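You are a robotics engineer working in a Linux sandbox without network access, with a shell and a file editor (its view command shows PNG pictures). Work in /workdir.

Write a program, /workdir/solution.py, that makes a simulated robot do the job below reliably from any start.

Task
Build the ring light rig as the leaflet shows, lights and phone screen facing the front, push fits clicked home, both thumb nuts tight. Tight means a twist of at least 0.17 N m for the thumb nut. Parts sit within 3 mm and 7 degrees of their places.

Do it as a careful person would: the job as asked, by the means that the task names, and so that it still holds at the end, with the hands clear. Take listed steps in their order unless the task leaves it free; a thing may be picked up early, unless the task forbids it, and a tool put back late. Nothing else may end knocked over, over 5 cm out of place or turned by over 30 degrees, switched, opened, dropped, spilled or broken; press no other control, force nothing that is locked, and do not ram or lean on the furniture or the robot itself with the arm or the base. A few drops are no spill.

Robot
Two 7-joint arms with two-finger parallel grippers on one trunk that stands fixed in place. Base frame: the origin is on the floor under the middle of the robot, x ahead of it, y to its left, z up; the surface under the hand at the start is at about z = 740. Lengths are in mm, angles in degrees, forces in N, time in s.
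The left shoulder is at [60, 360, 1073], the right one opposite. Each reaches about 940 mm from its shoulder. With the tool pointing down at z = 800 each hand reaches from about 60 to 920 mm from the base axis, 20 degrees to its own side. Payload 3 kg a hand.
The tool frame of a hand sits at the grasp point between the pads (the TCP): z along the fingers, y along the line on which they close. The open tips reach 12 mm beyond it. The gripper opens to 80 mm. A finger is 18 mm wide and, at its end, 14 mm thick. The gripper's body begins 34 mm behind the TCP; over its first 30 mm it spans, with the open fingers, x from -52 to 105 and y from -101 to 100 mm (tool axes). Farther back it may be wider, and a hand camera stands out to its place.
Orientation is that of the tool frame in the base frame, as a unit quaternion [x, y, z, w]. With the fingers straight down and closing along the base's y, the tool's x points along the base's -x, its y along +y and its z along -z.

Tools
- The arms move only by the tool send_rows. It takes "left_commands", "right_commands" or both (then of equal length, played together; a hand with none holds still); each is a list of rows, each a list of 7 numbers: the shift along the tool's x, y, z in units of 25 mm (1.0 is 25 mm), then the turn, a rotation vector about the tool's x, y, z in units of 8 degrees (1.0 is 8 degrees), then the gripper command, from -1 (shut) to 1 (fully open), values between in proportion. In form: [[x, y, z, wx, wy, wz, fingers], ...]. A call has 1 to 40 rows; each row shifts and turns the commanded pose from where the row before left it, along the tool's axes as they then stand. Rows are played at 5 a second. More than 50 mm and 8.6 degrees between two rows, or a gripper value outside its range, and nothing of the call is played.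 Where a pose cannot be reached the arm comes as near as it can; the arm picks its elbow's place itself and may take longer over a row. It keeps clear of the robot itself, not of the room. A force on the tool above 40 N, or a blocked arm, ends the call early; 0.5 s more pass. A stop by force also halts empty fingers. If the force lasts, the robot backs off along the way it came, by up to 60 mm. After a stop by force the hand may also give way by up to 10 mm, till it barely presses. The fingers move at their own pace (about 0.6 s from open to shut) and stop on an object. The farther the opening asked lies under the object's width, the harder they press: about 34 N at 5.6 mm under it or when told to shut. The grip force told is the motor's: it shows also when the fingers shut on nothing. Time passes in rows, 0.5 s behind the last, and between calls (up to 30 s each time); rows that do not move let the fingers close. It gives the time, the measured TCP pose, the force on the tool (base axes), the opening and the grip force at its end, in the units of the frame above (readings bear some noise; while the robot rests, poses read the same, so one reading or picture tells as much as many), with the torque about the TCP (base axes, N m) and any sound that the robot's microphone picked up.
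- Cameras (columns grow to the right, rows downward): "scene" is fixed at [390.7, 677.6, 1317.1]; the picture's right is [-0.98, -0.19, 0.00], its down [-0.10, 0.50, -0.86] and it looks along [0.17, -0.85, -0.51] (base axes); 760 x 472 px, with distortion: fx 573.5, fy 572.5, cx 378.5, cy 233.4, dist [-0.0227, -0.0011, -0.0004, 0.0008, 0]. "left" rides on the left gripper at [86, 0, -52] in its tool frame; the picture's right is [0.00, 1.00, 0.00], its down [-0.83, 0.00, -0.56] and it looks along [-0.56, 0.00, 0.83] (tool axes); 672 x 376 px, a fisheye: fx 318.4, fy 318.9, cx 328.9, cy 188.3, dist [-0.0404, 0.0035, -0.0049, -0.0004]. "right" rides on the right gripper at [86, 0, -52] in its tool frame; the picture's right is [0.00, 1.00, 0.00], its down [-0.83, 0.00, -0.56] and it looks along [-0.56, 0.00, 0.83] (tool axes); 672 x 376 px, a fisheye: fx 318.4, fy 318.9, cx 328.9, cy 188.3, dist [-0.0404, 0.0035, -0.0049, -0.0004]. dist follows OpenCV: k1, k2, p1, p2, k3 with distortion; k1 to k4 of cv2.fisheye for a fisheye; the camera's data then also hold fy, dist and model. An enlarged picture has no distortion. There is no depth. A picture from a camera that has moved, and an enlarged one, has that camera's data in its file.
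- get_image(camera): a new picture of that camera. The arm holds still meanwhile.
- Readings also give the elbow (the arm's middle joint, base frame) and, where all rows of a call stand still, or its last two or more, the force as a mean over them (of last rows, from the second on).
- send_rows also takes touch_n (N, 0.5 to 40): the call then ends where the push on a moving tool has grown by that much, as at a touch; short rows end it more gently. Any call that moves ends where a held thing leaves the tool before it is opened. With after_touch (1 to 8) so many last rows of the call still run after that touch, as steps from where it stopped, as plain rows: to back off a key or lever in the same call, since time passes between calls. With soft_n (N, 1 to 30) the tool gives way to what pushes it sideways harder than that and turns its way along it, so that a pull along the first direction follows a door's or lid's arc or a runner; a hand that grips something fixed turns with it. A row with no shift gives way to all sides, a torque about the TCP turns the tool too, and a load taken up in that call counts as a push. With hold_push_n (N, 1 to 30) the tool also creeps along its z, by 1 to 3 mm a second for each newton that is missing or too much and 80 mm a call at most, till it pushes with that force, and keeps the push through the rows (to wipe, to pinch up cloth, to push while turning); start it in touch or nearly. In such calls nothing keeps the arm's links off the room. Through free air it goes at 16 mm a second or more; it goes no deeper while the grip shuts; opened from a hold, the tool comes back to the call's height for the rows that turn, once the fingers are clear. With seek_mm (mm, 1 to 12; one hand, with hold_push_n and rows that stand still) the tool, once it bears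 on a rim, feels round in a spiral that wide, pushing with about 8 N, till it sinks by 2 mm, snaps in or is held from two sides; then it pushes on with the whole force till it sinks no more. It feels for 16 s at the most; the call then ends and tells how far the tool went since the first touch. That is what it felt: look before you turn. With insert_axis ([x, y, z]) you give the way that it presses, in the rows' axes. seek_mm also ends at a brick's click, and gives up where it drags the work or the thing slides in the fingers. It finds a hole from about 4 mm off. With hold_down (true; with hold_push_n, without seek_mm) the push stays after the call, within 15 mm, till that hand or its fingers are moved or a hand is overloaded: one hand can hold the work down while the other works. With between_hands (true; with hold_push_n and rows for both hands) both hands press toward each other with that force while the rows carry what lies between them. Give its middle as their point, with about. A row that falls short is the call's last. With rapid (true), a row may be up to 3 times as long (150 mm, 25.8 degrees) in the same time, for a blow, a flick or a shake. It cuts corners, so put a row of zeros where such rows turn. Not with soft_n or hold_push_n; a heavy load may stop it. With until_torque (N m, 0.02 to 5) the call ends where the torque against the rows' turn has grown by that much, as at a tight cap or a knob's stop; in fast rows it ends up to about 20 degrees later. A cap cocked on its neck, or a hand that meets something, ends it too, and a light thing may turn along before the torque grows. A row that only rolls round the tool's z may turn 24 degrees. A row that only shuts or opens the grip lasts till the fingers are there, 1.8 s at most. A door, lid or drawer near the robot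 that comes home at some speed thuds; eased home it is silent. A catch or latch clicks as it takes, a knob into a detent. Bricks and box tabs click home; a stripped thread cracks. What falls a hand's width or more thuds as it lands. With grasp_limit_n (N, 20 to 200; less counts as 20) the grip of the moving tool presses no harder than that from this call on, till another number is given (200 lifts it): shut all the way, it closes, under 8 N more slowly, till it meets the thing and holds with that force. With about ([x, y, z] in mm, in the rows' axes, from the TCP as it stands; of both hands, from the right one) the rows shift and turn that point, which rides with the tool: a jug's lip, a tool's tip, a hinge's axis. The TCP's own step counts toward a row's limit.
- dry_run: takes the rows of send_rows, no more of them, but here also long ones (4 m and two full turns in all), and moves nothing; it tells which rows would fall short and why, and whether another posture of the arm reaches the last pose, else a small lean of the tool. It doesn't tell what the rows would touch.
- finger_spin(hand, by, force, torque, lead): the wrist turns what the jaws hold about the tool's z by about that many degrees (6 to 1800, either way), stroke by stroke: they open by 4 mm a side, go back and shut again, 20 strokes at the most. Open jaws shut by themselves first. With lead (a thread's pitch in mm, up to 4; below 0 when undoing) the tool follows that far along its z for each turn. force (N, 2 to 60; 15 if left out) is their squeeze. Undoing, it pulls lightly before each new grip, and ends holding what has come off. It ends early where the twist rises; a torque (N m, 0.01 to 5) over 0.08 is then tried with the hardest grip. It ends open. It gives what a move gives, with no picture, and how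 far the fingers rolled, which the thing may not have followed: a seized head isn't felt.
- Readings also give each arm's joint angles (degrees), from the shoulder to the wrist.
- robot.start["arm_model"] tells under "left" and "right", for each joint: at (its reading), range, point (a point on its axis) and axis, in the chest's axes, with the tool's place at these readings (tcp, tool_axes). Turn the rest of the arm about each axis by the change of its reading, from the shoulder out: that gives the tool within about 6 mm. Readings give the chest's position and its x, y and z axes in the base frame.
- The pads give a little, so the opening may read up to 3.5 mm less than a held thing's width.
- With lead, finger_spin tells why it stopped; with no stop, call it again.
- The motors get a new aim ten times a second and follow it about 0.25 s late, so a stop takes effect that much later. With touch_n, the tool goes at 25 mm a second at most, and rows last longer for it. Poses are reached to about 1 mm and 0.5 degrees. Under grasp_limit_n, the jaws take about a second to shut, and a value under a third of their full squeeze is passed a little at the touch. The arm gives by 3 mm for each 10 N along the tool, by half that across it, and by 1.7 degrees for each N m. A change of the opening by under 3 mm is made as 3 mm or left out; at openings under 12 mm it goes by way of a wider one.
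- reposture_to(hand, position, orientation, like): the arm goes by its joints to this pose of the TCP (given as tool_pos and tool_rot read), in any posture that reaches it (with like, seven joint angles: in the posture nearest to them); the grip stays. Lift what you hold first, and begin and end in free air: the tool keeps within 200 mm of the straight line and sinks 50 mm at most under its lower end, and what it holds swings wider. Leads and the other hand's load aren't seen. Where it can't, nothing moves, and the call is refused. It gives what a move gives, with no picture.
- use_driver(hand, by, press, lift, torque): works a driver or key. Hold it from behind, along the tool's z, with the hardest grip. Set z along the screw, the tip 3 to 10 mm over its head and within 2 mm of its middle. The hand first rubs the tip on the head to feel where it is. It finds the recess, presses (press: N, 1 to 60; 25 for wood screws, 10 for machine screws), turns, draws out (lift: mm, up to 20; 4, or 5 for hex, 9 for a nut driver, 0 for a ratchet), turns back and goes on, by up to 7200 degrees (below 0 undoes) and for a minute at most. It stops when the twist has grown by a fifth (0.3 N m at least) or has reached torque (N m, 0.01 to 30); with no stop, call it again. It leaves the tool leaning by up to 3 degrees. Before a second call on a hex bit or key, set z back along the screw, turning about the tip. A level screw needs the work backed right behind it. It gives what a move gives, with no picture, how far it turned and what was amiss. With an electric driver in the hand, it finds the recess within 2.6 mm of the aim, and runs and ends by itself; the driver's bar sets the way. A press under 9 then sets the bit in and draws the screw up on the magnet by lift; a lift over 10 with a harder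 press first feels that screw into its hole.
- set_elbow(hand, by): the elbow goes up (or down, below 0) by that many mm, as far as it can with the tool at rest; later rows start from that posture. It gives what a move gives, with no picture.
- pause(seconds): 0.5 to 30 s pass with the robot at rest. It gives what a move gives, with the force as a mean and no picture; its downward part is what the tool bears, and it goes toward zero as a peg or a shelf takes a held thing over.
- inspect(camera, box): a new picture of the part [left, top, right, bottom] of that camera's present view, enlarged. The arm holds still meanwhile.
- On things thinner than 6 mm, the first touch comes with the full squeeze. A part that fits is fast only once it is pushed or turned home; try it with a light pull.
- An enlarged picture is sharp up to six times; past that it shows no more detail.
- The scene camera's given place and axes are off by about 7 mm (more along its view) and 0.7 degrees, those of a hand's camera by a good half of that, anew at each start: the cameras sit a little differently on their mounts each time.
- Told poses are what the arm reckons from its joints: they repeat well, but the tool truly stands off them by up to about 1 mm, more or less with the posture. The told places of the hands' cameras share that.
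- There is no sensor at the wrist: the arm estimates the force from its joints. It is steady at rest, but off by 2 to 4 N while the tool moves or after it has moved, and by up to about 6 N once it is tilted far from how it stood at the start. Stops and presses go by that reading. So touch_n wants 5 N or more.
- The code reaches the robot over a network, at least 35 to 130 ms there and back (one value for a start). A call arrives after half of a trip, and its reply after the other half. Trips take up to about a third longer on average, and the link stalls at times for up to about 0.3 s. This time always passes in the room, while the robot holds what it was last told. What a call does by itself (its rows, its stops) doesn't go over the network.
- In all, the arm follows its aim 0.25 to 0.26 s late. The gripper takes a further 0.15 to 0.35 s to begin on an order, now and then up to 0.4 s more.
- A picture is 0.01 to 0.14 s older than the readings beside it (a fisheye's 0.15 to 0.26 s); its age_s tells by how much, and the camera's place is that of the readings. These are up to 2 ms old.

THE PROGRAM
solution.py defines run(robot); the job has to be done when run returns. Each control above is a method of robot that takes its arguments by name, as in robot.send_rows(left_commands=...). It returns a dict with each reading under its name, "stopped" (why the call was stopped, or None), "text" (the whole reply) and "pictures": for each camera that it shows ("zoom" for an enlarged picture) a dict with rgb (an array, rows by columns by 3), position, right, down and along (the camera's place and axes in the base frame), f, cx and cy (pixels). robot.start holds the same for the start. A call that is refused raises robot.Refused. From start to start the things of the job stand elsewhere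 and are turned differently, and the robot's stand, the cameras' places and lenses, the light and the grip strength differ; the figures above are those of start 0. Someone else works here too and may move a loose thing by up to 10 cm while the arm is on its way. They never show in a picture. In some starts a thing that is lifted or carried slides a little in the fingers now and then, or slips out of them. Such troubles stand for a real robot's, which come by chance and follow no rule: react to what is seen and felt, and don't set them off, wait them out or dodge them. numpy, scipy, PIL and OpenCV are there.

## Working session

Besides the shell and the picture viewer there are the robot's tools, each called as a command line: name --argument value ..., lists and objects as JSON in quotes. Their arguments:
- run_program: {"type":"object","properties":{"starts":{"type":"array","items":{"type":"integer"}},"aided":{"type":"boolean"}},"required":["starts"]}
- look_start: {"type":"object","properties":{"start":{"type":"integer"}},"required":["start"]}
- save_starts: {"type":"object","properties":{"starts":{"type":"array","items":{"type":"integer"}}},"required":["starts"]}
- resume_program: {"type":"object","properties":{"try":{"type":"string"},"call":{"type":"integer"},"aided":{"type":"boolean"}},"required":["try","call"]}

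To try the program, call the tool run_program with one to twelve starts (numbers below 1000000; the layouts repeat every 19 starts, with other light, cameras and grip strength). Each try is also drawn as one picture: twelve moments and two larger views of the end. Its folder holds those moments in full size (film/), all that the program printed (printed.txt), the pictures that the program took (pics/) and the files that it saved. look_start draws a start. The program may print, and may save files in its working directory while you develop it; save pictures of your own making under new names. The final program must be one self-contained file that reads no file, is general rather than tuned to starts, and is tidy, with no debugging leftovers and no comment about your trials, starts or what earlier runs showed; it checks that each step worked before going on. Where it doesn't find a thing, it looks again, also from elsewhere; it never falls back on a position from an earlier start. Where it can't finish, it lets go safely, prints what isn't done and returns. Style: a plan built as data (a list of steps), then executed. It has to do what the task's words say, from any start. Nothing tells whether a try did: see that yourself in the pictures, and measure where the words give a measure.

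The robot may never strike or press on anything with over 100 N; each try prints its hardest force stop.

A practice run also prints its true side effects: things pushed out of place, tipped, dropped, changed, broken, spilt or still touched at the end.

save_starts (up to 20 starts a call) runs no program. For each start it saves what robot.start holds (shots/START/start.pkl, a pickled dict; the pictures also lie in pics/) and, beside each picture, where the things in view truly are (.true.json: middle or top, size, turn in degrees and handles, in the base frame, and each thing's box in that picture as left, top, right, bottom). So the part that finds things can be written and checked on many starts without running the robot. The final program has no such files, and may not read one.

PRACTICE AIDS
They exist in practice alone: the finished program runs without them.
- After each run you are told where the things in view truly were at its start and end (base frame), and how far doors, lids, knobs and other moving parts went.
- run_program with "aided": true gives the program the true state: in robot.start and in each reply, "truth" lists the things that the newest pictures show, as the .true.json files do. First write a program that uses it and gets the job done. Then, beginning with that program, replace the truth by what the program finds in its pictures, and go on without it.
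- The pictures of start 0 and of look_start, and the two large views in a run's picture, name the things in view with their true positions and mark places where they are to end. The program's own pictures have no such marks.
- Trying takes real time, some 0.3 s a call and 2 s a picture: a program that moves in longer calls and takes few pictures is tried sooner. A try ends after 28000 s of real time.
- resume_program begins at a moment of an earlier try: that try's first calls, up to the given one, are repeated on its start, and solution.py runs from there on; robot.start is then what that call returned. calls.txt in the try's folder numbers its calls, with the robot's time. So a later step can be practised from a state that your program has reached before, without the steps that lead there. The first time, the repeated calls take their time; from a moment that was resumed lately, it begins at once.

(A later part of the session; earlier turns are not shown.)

```bash
cd /workdir && cat src/60_planning.py
```

```text
# ---------------------------------------------------------------------------------------------
# Planning ways through the air
# ---------------------------------------------------------------------------------------------

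MARGIN = 22.0


def freedom(arm, q):
    """For each posture how far the arm and its load are from everything else, up to a little over MARGIN."""
    cell, tools = arm.cell, arm.model.forward(q)
    hand, least = hand_balls(tools, arm.width), np.inf
    if arm.load:
        points = apply(tools @ inverse(arm.grasp), arm.load.kind.outer_points)
        hand = joined(hand, (points, np.zeros(points.shape[1])))
        least = points[..., 0].mean(1) - cell.table[0, 0]
    balls = joined(arm.model.balls(q), hand)
    return np.minimum(least, np.min([cell.room(*balls, [arm.load], MARGIN + 5), above_table(*balls), before_robot(*hand),
                                     ball_gap(*balls, arm.other.balls()) - 10], 0))


def leg_is_clear(arm, a, b, free_a, free_b):
    """Whether the arm may turn its joints evenly from a to b; near a tight end less room will do."""
    rough = arm.balls(np.linspace(a, b, 9))[0]
    length = np.linalg.norm(np.diff(rough, axis=0), axis=2).max(1).sum()
    share = np.linspace(0, 1, 3 + int(length / 18))[1:-1]
    needed = np.minimum(MARGIN - 4, np.minimum(free_a + 0.1 * share * length, free_b + 0.1 * (1 - share) * length) - 4)
    return all(np.all(freedom(arm, a + np.outer(share[k::4], b - a)) >= needed[k::4]) for k in range(min(4, len(share))))


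def way_points(arm, start, goal, rng, count):
    """Postures above and behind two others, and so many more at random between them."""
    near = np.array(list(itertools.product((0, 1), (0, 25, 50, 80, 120, 160, 220, 300), (0, 0.25, -1))))
    share, lift, inward = np.vstack([near, rng.uniform((0, 20, 0), (1, 320, 0.4), (count, 3))]).T
    seeds = start + np.outer(share, goal - start)
    tools = arm.model.forward(seeds)
    tools[inward < 0] = tools[inward < 0] @ shift(z=-70)
    tools[:, :2, 3] += np.maximum(inward, 0)[:, None] * ((400, arm.model.shoulder[1]) - tools[:, :2, 3])
    tools[-count:, :2, 3] += rng.normal(0, count, (count, 2)) * rng.random((count, 1))
    tools[:, 2, 3] = np.minimum(tools[:, 2, 3] + lift, 1280)
    return arm.model.solve(tools, seeds, 14, relax=0.0)[0]


def find_way(arm, goal, rng, effort):
    """The postures by which the arm gets to the goal soonest, keeping a load low; or None."""
    q = np.vstack([arm.joints, goal, way_points(arm, arm.joints, goal, rng, 60 * effort)])
    free = freedom(arm, q)
    if free[1] < 2:
        return None
    keep = (free >= MARGIN) | (np.arange(len(q)) < 2)
    q, free = q[keep], free[keep]
    height = arm.model.forward(q)[:, 2, 3] - TABLE
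    cost = (1 + cdist(q, q) / 60) * (1 + np.maximum.outer(height, height) / (150 if arm.load else 1500))
    clear = set()
    for _ in range(150 * effort ** 2):
        total, before = dijkstra(cost, indices=0, return_predecessors=True)
        if np.isinf(total[1]):
            return None
        way = [1]
        while way[0]:
            way.insert(0, before[way[0]])
        for a, b in zip(way, way[1:]):
            if (a, b) not in clear and not leg_is_clear(arm, q[a], q[b], free[a], free[b]):
                cost[a, b] = cost[b, a] = np.inf
                break
            clear.add((a, b))
        else:
            return q[way]
    return None


def stages(arm, a, b):
    """The postures up to b that keep each of the robot's own moves close to a straight line."""
    path = arm.model.forward(np.linspace(a, b, 9))[:, :3, 3]
    bulge = np.linalg.norm(path - np.linspace(path[0], path[-1], 9), axis=1).max()
    if bulge < 100 and path[:, 2].min() > path[[0, -1], 2].min() - 25 and np.abs(b - a).max() < 150:
        return [b]
    return stages(arm, a, (a + b) / 2) + stages(arm, (a + b) / 2, b)


def reach_for(arm, goal, q, tries=2):
    """Takes the tool to the goal, in a posture like q, if a way there is clear of everything; tells whether."""
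    q, rng = arm.model.solve(goal[None], q, 12, relax=0.0)[0][0], np.random.default_rng(0)
    if max(apart(arm.tool, goal)) < 1.5 and np.abs(q - arm.joints).max() < 25:
        return True
    for effort in range(1, tries + 1):
        way = find_way(arm, q, rng, effort)
        if way is not None:
            for via in [stage for a, b in zip(way, way[1:]) for stage in stages(arm, a, b)][:-1]:
                arm.reposture(arm.model.forward(via)[0], via)
            arm.reposture(goal, q)
            return True
    return False


def travel(arm, goal, q):
    """Takes the tool to the goal, in a posture like q; the other hand makes room if it has to."""
    if not reach_for(arm, goal, q, tries=1):
        if not arm.other.load:
            park(arm.other)
        if not reach_for(arm, goal, q, tries=4):
            raise Trouble(f"the {arm.side} arm finds no clear way")


def park(arm):
    """Takes an empty hand up and out to its own side; tells whether it got there."""
    goal = pose((380, 1.3 * arm.model.shoulder[1], 1120), axes(-Z, Y))
    return reach_for(arm, goal, arm.model.postures([goal])[0][0], tries=4)


# ---------------------------------------------------------------------------------------------
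# Choosing grasps
# ---------------------------------------------------------------------------------------------

Holds = namedtuple("Holds", "number grasp width place q cost")
Sweep = namedtuple("Sweep", "spare rise back rolls", defaults=[(0,)])
Task = namedtuple("Task", "thing goal sweep")
Route = namedtuple("Route", "cost arm hold")
Vantages = namedtuple("Vantages", "tool camera q cost")
Exchange = namedtuple("Exchange", "cost at grasp width giver_q taker_q")
PICKING, LAYING = Sweep(spare=16, rise=40, back=70), Sweep(spare=12, rise=35, back=60)
HANDOVER, AWKWARD, LAYING_ANEW = 6.0, 7.5, 30.0


def sweep_poses(tools, sweep):
    """Where a sweep takes the tool: rolled, drawn back, and risen."""
    return ([tools @ turn(Z, roll) for roll in sweep.rolls] + [tools @ shift(z=-sweep.back * k / 3) for k in (1, 2, 3)]
            + [shift(z=sweep.rise * k / 2) @ tools for k in (1, 2)])


def holds(arm, thing, places, grasps, sweep, lenient=False):
    """The ways in which the arm can hold a thing at one of these places. The fingers must be able to open by
    sweep.spare there, and the hand to rise, to draw back and to roll as far as the sweep says."""
    cell, (place, number) = arm.cell, np.indices((len(places), len(grasps.poses))).reshape(2, -1)
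    gap, most_strain = (0.0, 14) if lenient else (2.0, 8)
    tools = places[place] @ grasps.poses[number]
    tilt, slant = np.degrees(np.arccos(np.clip(-tools[:, 2, 2], -1, 1))), np.abs(tools[:, 2, 1])
    cost = grasps.costs[number] + (tilt / 55) ** 2 + 8 * slant * (1 - slant)
    found = Holds(number, grasps.poses[number], grasps.widths[number], places[place], tools, cost)
    reach = np.linalg.norm(tools[:, :3, 3] - 207 * tools[:, :3, 2] - arm.model.shoulder, axis=1)
    found = pick_out(found, (tilt < 110) & (reach < 800))
    least = np.full(len(found.cost), 12.0)
    for k in range(len(sweep.rolls) + 5):
        centres, radii = hand_balls(sweep_poses(found.place @ found.grasp, sweep)[k], np.minimum(found.width + sweep.spare, 80))
        radii = radii + 4 * (radii > 11)
        keep = (above_table(centres, radii) > 0.85 * gap) & (before_robot(centres, radii) > 0)
        least[keep] = np.minimum(least[keep], cell.room(centres[keep], radii, [thing], 12))
        found, least = pick_out(found, keep & (least > gap)), least[keep & (least > gap)]
    q, strain = arm.model.postures(found.place @ found.grasp)
    found = pick_out(found._replace(q=q, cost=found.cost + strain + 2 * (1 - least / 12) ** 2), strain < most_strain)
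    for k in {0, len(sweep.rolls) - 1, -3, -1}:
        q, reached = arm.model.solve(sweep_poses(found.place @ found.grasp, sweep)[k], found.q, 10, relax=0.0)
        balls = arm.model.balls(q)
        free = np.minimum(cell.room(*balls, [thing]), above_table(*balls))
        found = pick_out(found, reached & (free > 8 + 2 * gap) & (arm.model.strain(q) < most_strain + 1))
    return pick_out(found, np.argsort(found.cost))


def best_per_grasp(found):
    """The cheapest hold of each grasp, in the order of their costs."""
    return pick_out(found, np.sort(np.unique(found.number, return_index=True)[1]))


def picks(arm, thing):
    """The holds by which the arm can lift a thing from where it lies; those that have failed cost more."""
    grasps, twins = thing.kind.grasps, thing.pose @ thing.kind.symmetry
    flat = np.abs((twins[:, None] @ grasps.poses)[..., 2, 1]) < 0.2
    found = holds(arm, thing, twins[flat.any(1)], pick_out(grasps, flat.any(0)), PICKING)
    tools, cost = found.place @ found.grasp, found.cost.copy()
    cost[np.abs(tools[:, 2, 1]) > 0.2] = np.inf
    cost += [3 * alike(tool, thing.bad_grasps, 15) for tool in tools]
    found = found._replace(number=np.flatnonzero(flat.any(0))[found.number], cost=cost)
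    return best_per_grasp(pick_out(found, np.argsort(cost)[:np.isfinite(cost).sum()]))


def puts(arm, task, grasps=None):
    """The holds by which the arm can put a task's thing at its goal: of these grasps, or of the one that it has."""
    places = task.goal @ task.thing.kind.symmetry
    return holds(arm, task.thing, places, grasps or present_grasp(arm), task.sweep, lenient=grasps is None)


def present_grasp(arm):
    return Grasps(arm.grasp[None], np.array([arm.held_width]), np.zeros(1))


def exchange(giver, thing, grasp, width, wanted):
    """How a giver with this grasp can hand a thing over so that the taker has one of the wanted holds; or None."""
    taker, cell, rng = giver.other, giver.cell, np.random.default_rng(0)
    seconds = (thing.kind.symmetry[:, None] @ wanted.grasp).reshape(-1, 4, 4)
    widths, cost = np.tile(wanted.width, len(thing.kind.symmetry)), np.tile(wanted.cost, len(thing.kind.symmetry))
    given = joined(*[(centres[0], radii) for back in (0, 20, 40, 60)
                     for centres, radii in [hand_balls(grasp @ shift(z=-back), min(width + 10, 80))]])
    for back in (0, 20, 45):
        gap = ball_gap(*hand_balls(seconds @ shift(z=-back), np.minimum(widths + 14, 80)), given)
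        seconds, widths, cost = seconds[gap > 3], widths[gap > 3], (cost + np.clip(1 - gap / 15, 0, 1))[gap > 3]
    if not len(cost):
        return None
    cost = cost + seconds[:, :3, 2] @ grasp[:3, 2]
    pair = rng.choice(np.argsort(cost)[:40], 6000)
    at = np.tile(np.eye(4), (len(pair), 1, 1))
    at[:, :3, :3] = Rotation.random(len(pair), rng).as_matrix()
    at[:, :3, 3] = rng.uniform((cell.table[0, 0] + 70, -220, 860), (cell.table[0, 0] + 260, 220, 1100), (len(pair), 3))
    at = at @ shift(*-grasp[:3, 3])
    tools, toward = {giver: at @ grasp, taker: at @ seconds[pair]}, -np.sign(giver.model.shoulder[1])
    keep = np.all([(T[:, 2, 2] < 0.1) & (T[:, 0, 2] > -0.5) for T in tools.values()], 0)
    keep = np.flatnonzero(keep & (toward * (tools[giver][:, 1, 2] - tools[taker][:, 1, 2]) > 0.5))[:400]
    at, pair, total, q = at[keep], pair[keep], cost[pair[keep]] + at[keep, 2, 3] / 150 - 6, {}
    points = apply(at, thing.kind.outer_points)
    free = np.minimum(cell.room(points, np.zeros(points.shape[1]), [thing], 40), above_table(points, 0))
    for arm in tools:
        tools[arm] = tools[arm][keep]
        q[arm], strain = arm.model.postures(tools[arm])
        back, reached = arm.model.solve(tools[arm] @ shift(z=-70), q[arm], 10, relax=0.0)
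        for balls in arm.balls(q[arm]), arm.balls(back):
            free = np.min([free, cell.room(*balls, [thing], 40), above_table(*balls)], 0)
        total = np.where(reached, total + strain, np.inf)
    for k in np.argsort(np.where(free > 30, total, np.inf))[:30]:
        arms = [arm.model.balls(q[arm][k]) for arm in (giver, taker)]
        wholes = [(centres[0], radii) for arm in (taker, giver) for centres, radii in [arm.balls(q[arm][k][None])]]
        if free[k] > 30 and total[k] < 30 and min(ball_gap(*links, whole)[0] for links, whole in zip(arms, wholes)) > 40:
            return Exchange(total[k], at[k], seconds[pair[k]], widths[pair[k]], q[giver][k], q[taker][k])
    return None


def route(cell, task):
    """The cheapest way to get a task's thing to its goal: directly, by a handover or by laying it down anew."""
    best, options = Route(np.inf, None, None), {arm: picks(arm, task.thing) for arm in cell.arms}
    for arm, found in options.items():
        if len(found.cost) and found.cost[0] + LAYING_ANEW < best.cost:
            best = Route(found.cost[0] + LAYING_ANEW, arm, pick_out(found, 0))
    for arm, found in options.items():
        for first in range(0, len(found.cost), 24):
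            some = pick_out(found, slice(first, first + 24))
            if some.cost[0] > best.cost - 0.3:
                break
            ends = puts(arm, task, Grasps(some.grasp, some.width, some.cost))
            if len(ends.cost) and ends.cost[0] < best.cost:
                best = Route(ends.cost[0], arm, pick_out(some, ends.number[0]))
    for arm, found in options.items():
        if best.cost > HANDOVER + 3 and len(found.cost) and task.thing.kind.light:
            wanted, tried = best_per_grasp(puts(arm.other, task, task.thing.kind.grasps)), []
            for hold in (pick_out(found, k) for k in range(len(found.cost) * bool(len(wanted.cost)))):
                if len(tried) < 10 and hold.cost + wanted.cost[0] + HANDOVER < best.cost and not alike(hold.grasp, tried, 25):
                    tried.append(hold.grasp)
                    meeting = exchange(arm, task.thing, hold.grasp, hold.width, wanted)
                    if meeting and hold.cost + meeting.cost + HANDOVER < best.cost:
                        best = Route(hold.cost + meeting.cost + HANDOVER, arm, hold)
    return best


def alike(T, others, within):
    """Whether one of the other poses is within so many mm and degrees of this one."""
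    return any(max(apart(T, other)) < within for other in others)


def free_spots(cell, thing, turned, wish):
    """Poses on the table, turned in one of these ways, at which the thing is clear of all else; those near the
    wished position and with room about them come first."""
    spots = np.mgrid[tuple(slice(low, high, 15) for low, high in cell.table.T)].reshape(2, -1).T
    spots = np.array([shift(x, y, TABLE) for x, y in spots[np.argsort(np.linalg.norm(spots - wish, axis=1))[:2000]]])
    poses = (spots[:, None] @ turned).reshape(-1, 4, 4)
    points = thing.kind.outer_points[::2]
    poses = poses[inside(cell.table, apply(poses, points), 15).all(1)]
    room = np.concatenate([cell.room(apply(part, points), np.zeros(len(points)), [thing], 40)
                           for part in np.array_split(poses, 1 + len(poses) // 1000)])
    cost = np.linalg.norm(poses[:, :2, 3] - wish, axis=1) / 100 + 3 * (1 - room / 40) ** 2
    return poses[room > 12][np.argsort(cost[room > 12])]


def vantages(eye, focus, elevations, distances, ahead=()):
    """The poses from which a free hand's camera faces the focus, its present one among them if it does. They keep
    clear of the other arm, also when that goes on to the tool poses ahead."""
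    cell, worker = eye.cell, eye.other
    centres, radii = worker.balls(worker.model.solve(np.array([worker.tool, *ahead]), worker.joints, 10, relax=0.0)[0])
    busy = centres.reshape(-1, 3), np.tile(radii, len(centres))
    tools = [eye.tool] * bool(angle_between(apply(inverse(eye.tool @ CAMERA), focus), Z) < 18)
    for azimuth, elevation, far in itertools.product(range(0, 360, 20), elevations, distances):
        outward = (turn(Z, azimuth) @ turn(Y, -elevation))[:3, 0]
        camera = pose(focus + far * outward, axes(-outward, Z))
        tools += [camera @ turn(Z, roll) @ inverse(CAMERA) for roll in (0, 50, -50, 100, -100, 180)]
    tools = np.array(tools)
    hand = hand_balls(tools, eye.width)
    tools = tools[np.min([cell.room(*hand, enough=40), above_table(*hand), before_robot(*hand), ball_gap(*hand, busy) - 20], 0) > 30]
    q, strain = eye.model.postures(tools)
    links = eye.model.balls(q)
    free = np.min([cell.room(*links, enough=40), above_table(*links), ball_gap(*links, busy) - 20], 0)
    found = Vantages(tools, (tools @ CAMERA)[:, :3, 3], q, strain + np.linalg.norm(q - eye.joints, axis=1) / 150)
    return pick_out(found, (free > 30) & np.isfinite(strain))


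def take_up(eye, found, cost):
    """Takes a camera to the cheapest of some vantages that it can get to."""
    cost = found.cost + cost
    for _ in range(min(6, len(cost))):
        best = np.argmin(cost)
        if reach_for(eye, found.tool[best], found.q[best]):
            return
        cost = cost + 5 * (np.linalg.norm(found.q - found.q[best], axis=1) < 70)
    raise Trouble(f"the {eye.side} camera finds no place to look from")


def watch(eye, focus, subjects, ahead=()):
    """Takes a free hand's camera to where it sees these things near the focus, from another side than the other
    hand's camera does."""
    found, busy = vantages(eye, focus, (12, 28, 48), (220, 320, 450), ahead), eye.other.balls()
    first, shapes = unit((eye.other.tool @ CAMERA)[:3, 3] - focus), eye.cell.shapes()
    cost = np.linalg.norm(found.camera - focus, axis=1) / 200 + 1 / (1.01 - (unit(found.camera - focus) @ first) ** 2)
    cameras, which = np.unique(found.camera.round(), axis=0, return_inverse=True)
    for thing in subjects:
        points = apply(thing.pose, thing.kind.hull.skin + thing.kind.hull.skin_normal)
        points = points[np.argsort(np.linalg.norm(points - focus, axis=1))[:300]]
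        seen = np.array([in_sight(points[::max(1, len(points) // 40)], camera, busy, shapes).mean() for camera in cameras])
        cost -= 1.5 * np.log(0.01 + seen[which])
    take_up(eye, found, cost)
```

```bash
cd /workdir && cat src/65_looking.py src/80_plan.py
```

```text
# ---------------------------------------------------------------------------------------------
# Looking
# ---------------------------------------------------------------------------------------------

# Hand, the camera's position, the spot it looks at, and where the bottom of its picture points.
LOOKOUTS = [
    ("right", (620, -580, 1190), (590, -480, TABLE), -X),
    ("left", (620, 230, 1190), (590, 100, TABLE), -X),
    ("left", (300, 150, 1190), (600, 80, TABLE), X),
    ("right", (620, -200, 1190), (610, -220, TABLE), -X),
    ("right", (300, -400, 1190), (660, -330, TABLE), X),
]
MORE_LOOKOUTS = [
    ("left", (480, 0, 1170), (780, -100, TABLE), X),
    ("right", (480, -600, 1120), (780, -500, TABLE), X),
    ("left", (480, 400, 1120), (760, 250, TABLE), X),
]
SUPPORT, GOOD_SUPPORT = 0.25, 0.45


def look_from(cell, lookouts):
    views = []
    for side, position, spot, down in lookouts:
        arm = cell.arms[SIDES.index(side)]
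        tool = pose(position, axes(np.subtract(spot, position), down)) @ inverse(CAMERA)
        try:
            travel(arm, tool, arm.model.postures([tool])[0][0])
        except Trouble as trouble:
            print(f"A look is left out: {trouble}")
        views.append(arm.look())
    return views


def calibrate(cell, views, reach, spread=10.0):
    """Fits all that was found, and the hand cameras' mounts, to the views; gives the views corrected."""
    things = [thing for thing in cell.placed() if thing.kind.pinches]
    guesses = [lying(thing.kind, thing.pose, spread) for thing in things]
    result = fit(guesses, views, cell.shapes(things), reach, (0.5, 0.05), (4, 0.5))
    for thing, T in zip(things, result.poses):
        thing.pose = levelled(T, thing.pose, thing.kind.shape.middle)
    for arm, twist in zip(cell.arms, result.mounts):
        arm.mount = arm.mount @ from_twist(twist)
    return [view.moved(result.mounts[SIDES.index(view.side)]) for view in views]


def close_looks(eye, landmark):
    """Two pictures from near above a thing, with the camera turned differently."""
    views = []
    for _ in range(2):
        found = vantages(eye, apply(landmark.pose, landmark.kind.shape.middle), (55, 75), (190, 230))
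        across = (found.tool @ CAMERA)[:, :3, 0]
        take_up(eye, found, found.camera[:, 2] / 100 + sum(4 * across @ view.camera[:3, 0] for view in views))
        views.append(eye.look())
    return views


def find(cell, thing, views, area=None, shake=(1, 0.15)):
    """Searches the views for a thing lying on the table or on the base."""
    floors = (TABLE,) if cell.unexplored or not thing.kind.light else (TABLE, TABLE + 20)
    search = Search(thing.kind, views, cell.shapes([thing]), cell.table)
    thing.pose = search.at_rest(cell.table if area is None else area, floors, shake)
    if thing.name == "phone" and thing.pose is not None and thing.pose[2, 2] > 0.9:
        cell.things["phone rest"].pose = thing.pose @ shift(z=TABLE - thing.pose[2, 3])


def explore(cell, step):
    """Finds the table and all things on it, the large ones first, and calibrates the hand cameras on them."""
    views = look_from(cell, LOOKOUTS)
    for arm in cell.arms:
        arm.wood = np.mean([view.wood for view in views if view.side == arm.side], 0)
    cell.table = find_table(views)
    for more in ([], MORE_LOOKOUTS):
        if cell.missing():
            views += look_from(cell, more)
        for thing in cell.missing():
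            find(cell, thing, views, shake=(1, 0.15) if cell.placed() else (3, 0.4))
            if thing.name in ("base", "cross bar") and thing.pose is not None:
                views = calibrate(cell, views, 10)
    if cell.missing():
        raise Trouble("not found: " + ", ".join(thing.name for thing in cell.missing()))
    calibrate(cell, views, 4)
    cell.unexplored = []
    trace_survey(cell, views)  # dev
    views = []
    for eye, landmark in zip(cell.arms, ("cross bar", "base")):
        views += close_looks(eye, cell.things[landmark])
    calibrate(cell, views, 8, spread=2.0)
    trace_survey(cell, views)  # dev


def look_around(cell):
    """Finds what is lost, and whatever else no longer lies where it did."""
    views = []
    for lookouts in (LOOKOUTS, MORE_LOOKOUTS):
        views += look_from(cell, lookouts)
        for thing in cell.placed():
            if thing.kind.pinches and not thing.mounted:
                search = Search(thing.kind, views, cell.shapes([thing]), cell.table)
                thing.pose = search.best([thing.pose], 4, least=0.33)
        for thing in cell.missing():
            find(cell, thing, views)
        trace_survey(cell, views)  # dev
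        if not cell.missing():
            return
    raise Trouble("not found: " + ", ".join(thing.name for thing in cell.missing()))


def around(thing, margin=10.0):
    """The corners of a box around a thing."""
    shape = thing.kind.shape
    return apply(thing.pose, np.array(list(itertools.product(*zip(shape.low - margin, shape.high + margin)))))


def locate(arm, thing):
    """Measures a loose thing before the hand, and searches if it is gone. Tells whether it lay where expected."""
    cell, before = arm.cell, thing.pose
    view, middle = arm.look(around(thing)), pose(thing.kind.shape.middle)
    turned_over = [before @ middle @ turn(X, 180) @ inverse(middle)] * thing.kind.round
    found = Search(thing.kind, [view], cell.shapes([thing]), cell.table).best([before, *turned_over], 5, (0.5, 0.05), 0.47)
    trace_look(cell, [view], [thing], [found], "locate")  # dev
    if found is not None and alike(found, [before, *turned_over], 7):
        thing.pose = found
        return alike(found, [before], 7)
    views = [view, arm.look()]
    find(cell, thing, views, apply(before, thing.kind.shape.middle)[:2] + np.array([[-170], [170]]))
    trace_look(cell, views, [thing], [thing.pose], "search")  # dev
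    if thing.pose is None:
        raise Trouble(f"the {thing.name} is no longer where it was")
    thing.pose = thing.kind.twin(thing.pose, before)
    return alike(thing.pose, [before], 7)


def in_fingers(arm, spread, T=None):
    """The guess that the load is about at this pose, or where it was, but for sliding between the pads.
    The pose of a soft load includes how the pads squash it."""
    kind, T = arm.load.kind, arm.load.pose if T is None else T
    squash = np.diag([1, min((arm.width + 0.7) / kind.pinches[0].width, 1) if kind.soft else 1, 1, 1])
    return Guess(kind.shape, arm.tool @ squash @ inverse(arm.tool) @ T, arm.tool, np.array([spread, 0.6, spread, 1, spread, 1]))


def unsquashed(T):
    return pose(T[:3, 3], axes(T[:3, 2], T[:3, 1]))


def both_look(cell, points):
    return [arm.look(points) for arm in cell.arms]


def cube(centre, half):
    return centre + half * np.array(list(itertools.product((-1, 1), repeat=3)))


def move_rig(cell, move):
    for thing in cell.rig():
        thing.pose = move @ thing.pose


def find_rig(cell, views):
    """Searches for the base near where it was, and moves the whole rig along."""
    base = cell.things["base"]
    search = Search(base.kind, views, cell.shapes(cell.rig()), cell.table)
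    found = search.at_rest(base.pose[:2, 3] + np.array([[-170], [170]]))
    if found is not None and max(apart(found, base.pose)) > 5:
        move_rig(cell, found @ inverse(base.pose))


def fit_on_rig(cell, views, part, guesses, host, reach):
    """Fits a part, from the best of some guesses, and its host. The rig is first fitted as one body, with the cross
    bar rocked this way and that, for it has play on the column; then the host is let loose a little."""
    rig, bar = cell.rig([part]), cell.things["cross bar"]
    loose, wholes = cell.shapes(rig + [part]), []
    for angle in (0, -1.4, 1.4, -2.8, 2.8) if bar in rig else (0,):
        rock = bar.pose @ turn(Y, angle) @ inverse(bar.pose)
        shapes = [(thing.kind.shape, rock @ thing.pose if thing.rocks else thing.pose) for thing in rig]
        wholes.append(Guess(*shapes.pop(rig.index(host)), host.pose, np.array([3, 3, 0.5, 0.2, 0.2, 2]), shapes))
    whole = max(wholes, key=lambda body: fit([guesses[0], body], views, loose, reach).support[1])
    guess, first = max([(guess, fit([guess, whole], views, loose, reach)) for guess in guesses], key=lambda pair: pair[1].support[0])
    move = first.poses[1] @ inverse(whole.pose)
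    tilt = 1.0 if host is bar else 0.05
    alone = Guess(host.kind.shape, first.poses[1], first.poses[1] @ pose(host.kind.shape.middle), np.array([1, 1, 1, tilt, tilt, 1]))
    result = fit([guess._replace(pose=first.poses[0]), alone], views, loose + [(shape, move @ T) for shape, T in whole.riders], 3)
    trace_look(cell, views, [part, host], result.poses, f"fit {first.support.round(2)} {result.support.round(2)}")  # dev
    if result.support[1] > SUPPORT:
        move_rig(cell, levelled(move @ host.pose, host.pose) @ inverse(host.pose))
    return result


def slides(arm, views):
    """Guesses at how the load may have slid and turned, without leaving the pads."""
    kind = arm.load.kind
    search = Search(kind, views, arm.cell.shapes([arm.load]), arm.cell.table)
    starts = np.array([arm.tool @ shift(x, 0, z) @ turn(Y, a) for x in (-6, 6) for z in (-6, 6) for a in range(-60, 61, 20)])
    poses = search.climb(starts @ inverse(arm.grasp), starts, np.eye(6)[[0, 2, 4]])
    poses = poses[kind.hull.distance((inverse(poses) @ arm.tool)[:, :3, 3]) < 12]
    return [in_fingers(arm, 6, T) for T in poses[search.leading(poses, 4)]] if len(poses) else []


def measure(arm, host, focus, reach):
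    """Measures with both cameras how the load sits in the fingers; gives the host's pose as it is now."""
    cell, load = arm.cell, arm.load
    views = both_look(cell, np.vstack([cube(focus, 40), cube(arm.tool[:3, 3], 10)])) + both_look(cell, None)
    result = fit_on_rig(cell, views, load, [in_fingers(arm, 4)], host, reach)
    if result.support[0] < GOOD_SUPPORT:
        result = fit_on_rig(cell, views, load, [in_fingers(arm, 4), *slides(arm, views)], host, reach)
    if result.support[1] < SUPPORT:
        find_rig(cell, [eye.look() for eye in cell.arms])
        raise Trouble(f"the {host.name} cannot be made out")
    if result.support[0] < SUPPORT + 0.1:
        arm.sure = False
        raise Trouble(f"the {load.name} cannot be made out in the fingers")
    load.pose = unsquashed(result.poses[0])
    arm.grasp = inverse(load.pose) @ arm.tool
    return result.poses[1]


# ---------------------------------------------------------------------------------------------
# The plan
# ---------------------------------------------------------------------------------------------

# All things, in the order in which they are searched for.
THINGS = [("base", base), ("leaflet", leaflet), ("ring light", ring_light), ("cross bar", bar), ("phone", phone),
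          ("microphone holder", holder), ("phone cradle", cradle), ("fill light", fill_light),
          ("microphone", microphone), ("foam windshield", foam), ("first thumb nut", thumb_nut),
          ("second thumb nut", thumb_nut), ("column", column), ("phone rest", phone_rest)]

# A part goes on its host, at `seat` in the host's frame, coming straight down over the last `depth` mm.
Step = namedtuple("Step", "skill part host seat depth", defaults=[None, None, None])
PLAN = [
    Step(explore, "table"),
    Step(stand, "base"),
    Step(make_room, "loose parts"),
    Step(push_on, "column", "base", (0, 10, 20), 22),
    Step(set_on, "cross bar", "column", (0, 0, 90), 34),
    Step(set_on, "microphone holder", "cross bar", (-70, 0, 12), 19),
    Step(set_on, "fill light", "cross bar", (70, 0, 12), 19),
    Step(screw_on, "first thumb nut", "cross bar", (-70, 0, 18), 13),
    Step(screw_on, "second thumb nut", "cross bar", (70, 0, 18), 13),
    Step(push_on, "microphone", "microphone holder", (-56, 0, 6), 26),
    Step(slip_on, "foam windshield", "microphone", (0, 0, 45), 26),
    Step(push_on, "ring light", "column", (0, 0, 102), 22),
    Step(clamp_on, "phone cradle", "cross bar", (0, -52, 12), 18),
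    Step(ease_on, "phone", "phone cradle", (0, 0, 26), 28),
]
TRIES = 5


def carry_out(cell, step):
    """Tries a step until it has worked; tells whether it has."""
    for _ in range(TRIES):
        try:
            if cell.missing() and not cell.unexplored:
                look_around(cell)
            step.skill(cell, step)
            return True
        except Trouble as trouble:
            print(f"{step.part}: {trouble}")
    return False


def finish(cell):
    """Lays down what the hands still hold, and takes them clear."""
    for arm in cell.arms:
        try:
            if arm.load:
                put_aside(arm)
        except Trouble as trouble:
            print(trouble)
    for arm in 2 * cell.arms:
        try:
            park(arm)
        except Trouble as trouble:
            print(trouble)


def run(robot):
    cell = Cell(robot, {name: Thing(name, kind()) for name, kind in THINGS})
    todo = list(PLAN)
    while Dev.resume and trace_step(cell, todo[0]): todo.pop(0)  # dev
    for step in list(todo):
        if trace_step(cell, step): return  # dev
        if carry_out(cell, step):
            todo.remove(step)
        elif not (step.host and cell.things[step.part].mounted):
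            break
    finish(cell)
    print("Not done: " + ", ".join(step.part for step in todo) if todo else "The rig is built.")
```

```bash
cd /workdir && sed -n 1,260p src/70_skills.py
```

```text
# ---------------------------------------------------------------------------------------------
# Fetching and laying down
# ---------------------------------------------------------------------------------------------

TOUCH, LIGHT, FIRM, HARD = 8.0, (14,), (16, 23, 31), (16, 23, 31, 36)
FROM_ABOVE = turn(X, 180)


def close_in(arm, thing, grasp, width):
    """Moves the open fingers around a thing and shuts them; draws back if that fails."""
    goal, hover = thing.pose @ grasp, arm.tool
    arm.move(goal @ shift(z=-40), goal, touch_n=TOUCH)
    try:
        if apart(arm.tool, goal)[0] > 3:
            raise Trouble(f"the fingers met something on the way to the {thing.name}")
        arm.take(thing, grasp, width)
    except Trouble:
        arm.move(hover)
        raise


def pick(cell, task):
    """Lifts a task's thing by a grasp from which it can get to its goal; gives the arm that holds it."""
    thing = task.thing
    for _ in range(5):
        cost, arm, hold = route(cell, task)
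        if arm is None:
            raise Trouble(f"no hand can get at the {thing.name}")
        trace(f"route {arm.side} {cost:.1f} grasp {hold.grasp[:3, 3].round()} {hold.grasp[:3, 2].round(1)} w{hold.width}")  # dev
        thing.pose = hold.place
        travel(arm, hold.place @ hold.grasp @ shift(z=-PICKING.back), hold.q)
        arm.grip(hold.width + PICKING.spare)
        if not locate(arm, thing):
            continue
        try:
            close_in(arm, thing, hold.grasp, hold.width)
        except Trouble as trouble:
            print(trouble)
            if locate(arm, thing):
                thing.bad_grasps.append(thing.pose @ hold.grasp)
            continue
        arm.glide(shift(z=PICKING.rise) @ arm.tool, step=10)
        return arm
    raise Trouble(f"the {thing.name} could not be picked up")


def hand_over(giver, task):
    """Passes the load to the other hand, in a grasp by which that can put it at its goal, if there is a way to."""
    taker, thing, cell = giver.other, giver.load, giver.cell
    wanted = best_per_grasp(puts(taker, task, thing.kind.grasps))
    meeting = thing.kind.light and exchange(giver, thing, giver.grasp, giver.held_width, wanted)
    if meeting:
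        travel(giver, meeting.at @ giver.grasp, meeting.giver_q)
        travel(taker, thing.pose @ meeting.grasp @ shift(z=-70), meeting.taker_q)
        taker.grip(meeting.width + 14)
        views = both_look(cell, around(thing))
        results = [fit([guess], views, cell.shapes([thing])) for guess in [in_fingers(giver, 4), *slides(giver, views)]]
        thing.pose = unsquashed(max(results, key=lambda result: result.support[0]).poses[0])
        trace_look(cell, views, [thing], [thing.pose], f"handover {[r.support.round(2) for r in results]}")  # dev
        before, giver.grasp = giver.grasp, inverse(thing.pose) @ giver.tool
        if max(apart(before, giver.grasp)) > 5:
            raise Trouble(f"the {thing.name} has slid in the fingers")
        close_in(taker, thing, meeting.grasp, meeting.width)
        let_go(giver, Sweep(10, 0, 70))


def bring(cell, task):
    """Gets a task's thing above its goal, into a hand that can put it there; gives that arm and the exact goal."""
    for _ in range(3):
        arm = cell.holder(task.thing) or pick(cell, task)
        if arm.sure and not len(puts(arm, task).cost):
            hand_over(arm, task)
            arm = cell.holder(task.thing)
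        ends = puts(arm, task)
        if arm.sure and len(ends.cost):
            best = np.argmin(ends.cost + np.linalg.norm(ends.q - arm.joints, axis=1) / 200)
            travel(arm, shift(z=task.sweep.rise) @ ends.place[best] @ arm.grasp, ends.q[best])
            return arm, ends.place[best]
        put_aside(arm, task)
    raise Trouble(f"no hand can get the {task.thing.name} to its place")


def let_go(arm, sweep):
    arm.release(arm.held_width + sweep.spare + (6 if arm.load.kind.soft else 2))
    arm.glide(arm.tool @ shift(z=-sweep.back), step=12)


def lay_down(arm, place):
    """Lowers the load from just above a place on the table until it stands, and lets go."""
    thing = arm.load
    if not arm.move(shift(z=10) @ place @ arm.grasp, step=8, touch_n=TOUCH):
        arm.move(shift(z=-10) @ place @ arm.grasp, step=1.5, touch_n=TOUCH)
    thing.pose = levelled(thing.pose, place, thing.kind.shape.middle)
    let_go(arm, LAYING)
    locate(arm, thing)


def put_aside(arm, task=None):
    """Lays the load on a free spot of the table; with a task, so that it can best be taken anew for that.
    If the grasp allows none of the poses in which it rests, it is set down as it hangs."""
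    thing, cell, held, choices = arm.load, arm.cell, arm.load.pose, []
    lowest = lambda T: apply(T, thing.kind.shape.points)[:, 2].min()
    hanging = FROM_ABOVE @ inverse(arm.grasp)
    hanging = shift(z=-min(lowest(hanging), -15)) @ hanging
    wish = (cell.table[0, 0] + 150, 0.4 * arm.model.shoulder[1])
    for rest, yaw in itertools.product([rest for rest in thing.kind.rests if lowest(rest) < 1] + [hanging], range(0, 360, 45)):
        turned = turn(Z, yaw) @ rest
        twins = (turned @ thing.kind.symmetry @ arm.grasp)[:, 2]
        if np.any((twins[:, 2] < -0.2) & (np.abs(twins[:, 1]) < 0.3)) and (not choices or task and rest is not hanging):
            spots = free_spots(cell, thing, turned[None], wish)[:200:8, None] @ thing.kind.symmetry
            ends = holds(arm, thing, spots.reshape(-1, 4, 4), present_grasp(arm), LAYING, lenient=rest is hanging)
            if len(ends.cost):
                thing.pose = ends.place[0]
                choices.append((ends.cost[0] + (route(cell, task).cost if task else 0), pick_out(ends, 0)))
                thing.pose = held
    if not choices:
        raise Trouble(f"there is no place to lay the {thing.name} down")
    end = min(choices, key=lambda choice: choice[0])[1]
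    travel(arm, shift(z=LAYING.rise) @ end.place @ arm.grasp, end.q)
    lay_down(arm, end.place)


# ---------------------------------------------------------------------------------------------
# Building
# ---------------------------------------------------------------------------------------------

PITCH, THREAD, STROKE, TIGHT = 1.0, 6.0, 80, 0.25
HOME, DEEPEST, BAR_THICKNESS = 2.0, 15.0, 12.0
SPINNING = Sweep(spare=16, rise=0, back=60, rolls=tuple(np.linspace(-STROKE / 2, STROKE / 2, 5)))
MOUNTING, PRESSING = Sweep(spare=10, rise=30, back=60), Sweep(spare=0, rise=40, back=0)
CLAMPING = Sweep(spare=11, rise=0, back=60)


def task_of(cell, step):
    sweep = MOUNTING._replace(rise=MOUNTING.rise + step.depth)
    return Task(cell.things[step.part], cell.things[step.host].pose @ shift(*step.seat), sweep)


def foreseen_cost(cell, step):
    """The cost of a step once all earlier parts are on the rig. It is infinite only if the part's place is out of reach."""
    poses = {thing: thing.pose for thing in cell.things.values()}
    for earlier in PLAN[:PLAN.index(step)]:
        if earlier.host:
            cell.things[earlier.part].pose = task_of(cell, earlier).goal
    task = task_of(cell, step)
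    cost = min(route(cell, task).cost, LAYING_ANEW)
    task.thing.pose = task.goal
    later_holds = {screw_on: spinning_holds, clamp_on: clamping_holds}.get(step.skill)
    if cost == LAYING_ANEW and not any(len(puts(arm, task, task.thing.kind.grasps).cost) for arm in cell.arms):
        cost = np.inf
    elif later_holds and not later_holds(cell, task.thing):
        cost = np.inf
    for thing, T in poses.items():
        thing.pose = T
    return cost


def building_cost(cell, limit):
    """The cost of all mounting steps, as far as it stays below the limit. An awkward part can be moved beforehand."""
    total = 0.0
    for step in PLAN:
        if step.host and total < limit:
            cost = foreseen_cost(cell, step)
            movable = AWKWARD < cost < np.inf and any(len(picks(arm, cell.things[step.part]).cost) for arm in cell.arms)
            total += min(cost, AWKWARD - 1 if movable else 100) ** 1.5
    return total


def rearrange(cell, thing, yaws, wish, cost_at):
    """Moves a thing to the cheapest of some free spots near the wished one, unless it is better where it lies."""
    here, tried = thing.pose, []
    flat = pose((0, 0, here[2, 3] - TABLE), here[:3, :3])
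    best, least = here, np.inf
    for spot in [here, *free_spots(cell, thing, np.array([turn(Z, yaw) @ flat for yaw in yaws]), wish)]:
        if len(tried) < 14 and not any(apart(spot, other)[0] + 2 * apart(spot, other)[1] < 65 for other in tried):
            thing.pose = spot
            cost = cost_at(least) + 3 * bool(tried)
            thing.pose = here
            trace(f"{thing.name[:4]} at {spot[:2, 3].round()} {np.degrees(np.arctan2(spot[1, 0], spot[0, 0])):.0f}: {cost:.1f}")  # dev
            if cost < least and (not tried or route(cell, Task(thing, spot, LAYING)).cost < AWKWARD):
                best, least = spot, cost
            tried.append(spot)
    if best is not here:
        lay_down(*bring(cell, Task(thing, best, LAYING)))


def empty_hands(cell):
    for arm in cell.arms:
        if arm.load:
            put_aside(arm)


def stand(cell, step):
    """Stands the base where all parts can be brought to it, with its front toward the robot."""
    def cost_at(limit):
        ahead, aside = base.pose[:2, 3] - wish
        cost = (ahead / 150) ** 2 + (aside / 80) ** 2 + (aside / 190) ** 6 + (angle_between(base.pose[:3, 1], X) / 30) ** 2
        return cost + building_cost(cell, limit - cost)

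    empty_hands(cell)
    base, wish = cell.things[step.part], (cell.table[0, 0] + 220, -120)
    facing = np.degrees(np.arctan2(base.pose[0, 0], base.pose[1, 0])) + 180
    rearrange(cell, base, facing + np.array([0, -15, 15, -30, 30]), wish, cost_at)
    base.mounted = True


def make_room(cell, step):
    """Moves the parts that would be hard to get at once the rig stands."""
    empty_hands(cell)
    middle = cell.things["base"].pose[1, 3]
    for later in PLAN:
        if later.host and foreseen_cost(cell, later) > AWKWARD:
            part = cell.things[later.part]
            wish = cell.table[0, 0] + 160, middle + np.copysign(290, part.pose[1, 3] - middle)
            rearrange(cell, part, range(0, 360, 45), wish, lambda limit: foreseen_cost(cell, later))


def offset(part, seat):
    """The twist by which a part is off a seat."""
    twist = to_twist(inverse(part.kind.twin(seat, part.pose)) @ part.pose)
    return twist * (1, 1, 1, 1, 1, not part.kind.round)


def steer(arm, goal):
    """Moves to a goal nearby, and once more if the readings at rest show the tool beside it."""
    for _ in range(2):
        stopped = arm.move(goal, step=8, swing=3, touch_n=TOUCH)
        arm.cell.rest()
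        if stopped or apart(arm.tool, goal)[0] < 0.6:
            break


def line_up(arm, step):
    """Measures and steers until the load hangs right over its peg, stud or socket; gives its seat as it is now."""
    part, host, planned = arm.load, arm.cell.things[step.host], arm.grasp
    for gap, reach in ((6, 7), (2.5, 4), (2.5, 3), (2.5, 3)):
        focus = apply(host.pose, np.add(step.seat, (0, 0, step.depth)))
        seat = part.kind.twin(measure(arm, host, focus, reach) @ shift(*step.seat), part.pose)
        off = offset(part, seat)
        trace(f"{part.name} off {off.round(1)}")  # dev
        if max(apart(planned, arm.grasp)) > 4 and not len(puts(arm, task_of(arm.cell, step)).cost):
            raise Trouble(f"the {part.name} has slid too far in the fingers")
        steer(arm, seat @ shift(z=step.depth + gap) @ arm.grasp)
        if gap < 6 and np.linalg.norm(off[:2]) < 1.2 and np.linalg.norm(off[3:]) < 2:
            break
    return seat


def push(arm, down, force):
    """Moves the tool on in this direction until it meets this force."""
    arm.move(shift(*(8 + force) * down) @ arm.tool, step=1.0, touch_n=force)


def seek(arm, down):
    """Feels round on a rim, pressing lightly in this direction, until the load sinks in."""
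    arm.move(arm.tool, hold_push_n=TOUCH, seek_mm=3, insert_axis=(down @ arm.tool[:3, :3]).tolist())


def lower(arm, step, seat, forces, short):
    """Lowers the load onto its host, and pushes with each of these forces in turn until it clicks or is no more
```

```bash
cd /workdir && sed -n 260,480p src/70_skills.py
```

```text
    """Lowers the load onto its host, and pushes with each of these forces in turn until it clicks or is no more
    than `short` above its seat. Tells whether it got past the rim, or as far as it was meant to."""
    part, cell, clicks, rim = arm.load, arm.cell, arm.cell.clicks, step.depth - 5
    arm.move(seat @ shift(z=-DEEPEST if forces else short) @ arm.grasp, step=1.5, touch_n=TOUCH)
    if forces and offset(part, seat)[2] > rim:
        trace(f"on the rim {offset(part, seat).round(1)}")  # dev
        seek(arm, -seat[:3, 2])
    for force in forces:
        height = offset(part, seat)[2]
        trace(f"lowered {offset(part, seat).round(1)}")  # dev
        if height < max(short + 1.5, -DEEPEST) or cell.clicks > clicks or force > forces[0] and height > rim:
            break
        push(arm, -seat[:3, 2], force)
    trace(f"pushed {offset(part, seat).round(1)}")  # dev
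    return offset(part, seat)[2] < max(rim, short + 1.5)


def insert(cell, step, forces, short):
    """Fetches a part and puts it on its host. If it only meets the rim, it is lifted, lined up anew and aimed a
    little nearer to the watching camera or farther from it, for that is the way in which pictures tell least."""
    task, host = task_of(cell, step), cell.things[step.host]
    arm, place = bring(cell, task)
    part, clicks = arm.load, cell.clicks
    watch(arm.other, apply(place, (0, 0, step.depth)), [part, host], sweep_poses(place @ arm.grasp, task.sweep))
    away = unit((place - arm.other.tool @ CAMERA)[:3, 3] * (1, 1, 0))
    for nudge in (0, -1.5, 1.5, 0):
        seat = shift(*nudge * away) @ line_up(arm, step)
        if nudge:
            steer(arm, shift(*nudge * away) @ arm.tool)
        above = shift(z=8) @ arm.tool
        try:
            entered = lower(arm, step, seat, forces, short)
        except Trouble:
            arm.move(above, step=8)
            raise
        if entered:
            part.mounted, part.rocks = True, host.rocks or part is cell.things["cross bar"]
            let_go(arm, task.sweep)
            part.clicked = cell.clicks > clicks
            return
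        arm.glide(above, step=8)
    raise Trouble(f"the {part.name} does not go onto the {host.name}")


def height_on_host(cell, step):
    """Measures how far a part stands above its seat, and its pose. If it does not stand there, it counts as loose."""
    part, host = cell.things[step.part], cell.things[step.host]
    part.pose = seat = part.kind.twin(host.pose @ shift(*step.seat), part.pose)
    views = both_look(cell, around(part, 18)) + both_look(cell, None)
    for tilts in ([np.eye(4)], [turn(axis, angle) for axis in (X, Y) for angle in (-4, 0, 4)]):
        guesses = [Guess(part.kind.shape, seat @ shift(z=z) @ tilt, seat, np.array([2, 2, 4, 2, 2, 3.0]))
                   for z in range(0, 6 if part.clicked else step.depth, 5) for tilt in tilts]
        result = fit_on_rig(cell, views, part, guesses, host, 5)
        if result.support[0] > GOOD_SUPPORT:
            break
    part.pose = result.poses[0]
    off = offset(part, result.poses[1] @ shift(*step.seat))
    trace(f"{part.name} sits {off.round(1)}")  # dev
    if not part.clicked and result.support[0] < SUPPORT:
        part.mounted, part.pose = False, None
        raise Trouble(f"the {part.name} is not on the {host.name}")
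    if not part.clicked and (np.linalg.norm(off[:2]) > 4 or np.linalg.norm(off[3:]) > 7):
        part.mounted = False
        raise Trouble(f"the {part.name} sits askew")
    part.pose = host.pose @ shift(*step.seat) @ shift(z=off[2] * (off[2] > HOME)) @ turn(Z, np.clip(off[5], -4, 4))
    return off[2], result.poses[0]


def best_holds(cell, part, tools, width, sweep):
    """For each arm that can get at a mounted part with one of these tool poses: the cost, the arm and its hold."""
    best, grasps = [], Grasps(np.array(tools), np.full(len(tools), width), np.zeros(len(tools)))
    for arm in cell.arms:
        found = holds(arm, part, part.pose @ part.kind.symmetry, grasps, sweep)
        cost = found.cost + np.linalg.norm(found.q - arm.joints, axis=1) / 100
        best += [Route(cost.min(), arm, pick_out(found, cost.argmin()))] if len(cost) else []
    return sorted(best, key=lambda option: option.cost)


def spinning_holds(cell, nut):
    return best_holds(cell, nut, [shift(z=20) @ FROM_ABOVE], 25, SPINNING)


def pressing_holds(cell, part):
    """The tips of the shut fingers lie on top of the part."""
    tools = [shift(z=part.kind.shape.high[2]) @ turn(Z, yaw) @ turn(Y, lean) @ FROM_ABOVE @ shift(z=-12)
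             for yaw in range(0, 360, 30) for lean in (-30, -15, 0, 15, 30)]
    return best_holds(cell, part, tools, 0, PRESSING)


def clamping_holds(cell, part):
    """One finger lies on top of the part, and the other one under the cross bar."""
    top, underside = part.kind.shape.high[2], -BAR_THICKNESS
    tools = [turn(Z, yaw) @ pose((0, 0, (top + underside) / 2), axes(Y, up)) for yaw in range(-30, 31, 15) for up in (Z, -Z)]
    return best_holds(cell, part, tools, top - underside + 3, CLAMPING)


def hover_over(cell, part, options, sweep):
    """Takes one hand over a mounted part and the other one to where it can watch; gives the first and its hold."""
    if not options:
        raise Trouble(f"no hand can get at the {part.name}")
    _, arm, hold = options[0]
    tool = hold.place @ hold.grasp
    travel(arm, shift(z=sweep.rise) @ tool @ shift(z=-sweep.back), hold.q)
    arm.grip(hold.width + sweep.spare)
    watch(arm.other, part.pose[:3, 3], [part], sweep_poses(tool, sweep))
    return arm, hold


def press(cell, step, forces=HARD):
    """Presses a part down with the tips of the shut fingers, with each of these forces in turn until it clicks."""
    part, clicks = cell.things[step.part], cell.clicks
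    arm, hold = hover_over(cell, part, pressing_holds(cell, part), PRESSING)
    tool, hover = hold.place @ hold.grasp, arm.tool
    arm.move(shift(z=10) @ tool, step=8, touch_n=TOUCH)
    arm.move(shift(z=-20) @ tool, step=1.5, touch_n=TOUCH)
    for force in forces:
        if cell.clicks == clicks:
            push(arm, -Z, force)
    arm.glide(hover, step=8)
    arm.grip(60)
    part.clicked |= cell.clicks > clicks


def clamp(cell, step):
    """Squeezes a part onto the cross bar between the fingers, which puts no load on the rest of the rig."""
    part, clicks = cell.things[step.part], cell.clicks
    arm, hold = hover_over(cell, part, clamping_holds(cell, part), CLAMPING)
    height, seen = height_on_host(cell, step)
    tool, hover = part.kind.twin(seen, hold.place) @ shift(z=-height) @ hold.grasp, arm.tool
    if height < CLAMPING.spare - 4:
        steer(arm, tool @ shift(z=-30))
        steer(arm, tool)
        if apart(arm.tool, tool)[0] < 2:
            arm.grip(0)
            arm.grip(0)
            arm.grip(80)
        arm.glide(tool @ shift(z=-30), hover, step=12)
    part.clicked |= cell.clicks > clicks


def secure(cell):
    """Presses the ring light home again if a load on the cross bar has levered it off its peg."""
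    if cell.pops and cell.things["ring light"].mounted:
        cell.pops = 0
        press(cell, next(step for step in PLAN if step.part == "ring light"))


def set_on(cell, step, forces=LIGHT, short=0):
    """A part that only has to be put on; it is pressed lightly if it stays too high."""
    part = cell.things[step.part]
    if not part.mounted:
        insert(cell, step, forces, short)
    for last in (False, True):
        secure(cell)
        if height_on_host(cell, step)[0] < HOME:
            return
        if not last:
            press(cell, step, LIGHT)
    part.mounted = False
    raise Trouble(f"the {part.name} does not go all the way down")


def push_on(cell, step, forces=FIRM, short=-np.inf, means=(press,)):
    """A push fit. Until it has clicked and is down on its seat, these further means are used in turn."""
    part = cell.things[step.part]
    if not part.mounted:
        insert(cell, step, forces, short)
    for further in (*means, None):
        secure(cell)
        if height_on_host(cell, step)[0] < HOME and part.clicked:
            return
        if further:
            further(cell, step)
    raise Trouble(f"the {part.name} has not clicked home")


def slip_on(cell, step):
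    """A soft push fit. Squashed in the fingers it would jam, so it is let go on its host's tip and slides down."""
    push_on(cell, step, forces=(), short=step.depth - 2)


def clamp_on(cell, step):
    """A push fit on the cross bar's short arm, where a push from above would lever the ring light off."""
    push_on(cell, step, forces=(), short=4, means=(clamp, press))


def ease_on(cell, step):
    """A part that is put on the cross bar's short arm without any push."""
    set_on(cell, step, forces=(), short=1)


def screw_on(cell, step):
    """A thumb nut: it is set on its stud, then spun down stroke by stroke until it is tight."""
    nut = cell.things[step.part]
    if not nut.mounted:
        insert(cell, step, LIGHT, short=THREAD)
    nut.pose = cell.things[step.host].pose @ shift(*step.seat)
    arm, hold = hover_over(cell, nut, spinning_holds(cell, nut), SPINNING)
    height, seen = height_on_host(cell, step)
    first = pose(apply(seen, hold.grasp[:3, 3]), (hold.place @ hold.grasp)[:3, :3]) @ turn(Z, -STROKE / 2)
    hover, tight = arm.tool, False
    steer(arm, first @ shift(z=-25))
    steer(arm, first)
    for k in range(int((THREAD + 3) / PITCH * 360 / STROKE)):
        back = arm.tool @ turn(Z, to_twist(inverse(arm.tool) @ first)[5])
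        arm.move(back, first @ shift(z=min(k * STROKE / 360 * PITCH, height)), swing=23)
        stopped = cell.call("finger_spin", hand=arm.side, by=STROKE, lead=PITCH, torque=TIGHT)["stopped"]
        if stopped:
            tight = "torque asked" in stopped
            break
    arm.grip(arm.opening)
    arm.glide(arm.tool @ shift(z=-25), hover, step=12)
    if height_on_host(cell, step)[0] > HOME or not tight:
        raise Trouble(f"the {nut.name} is not tight yet")
```

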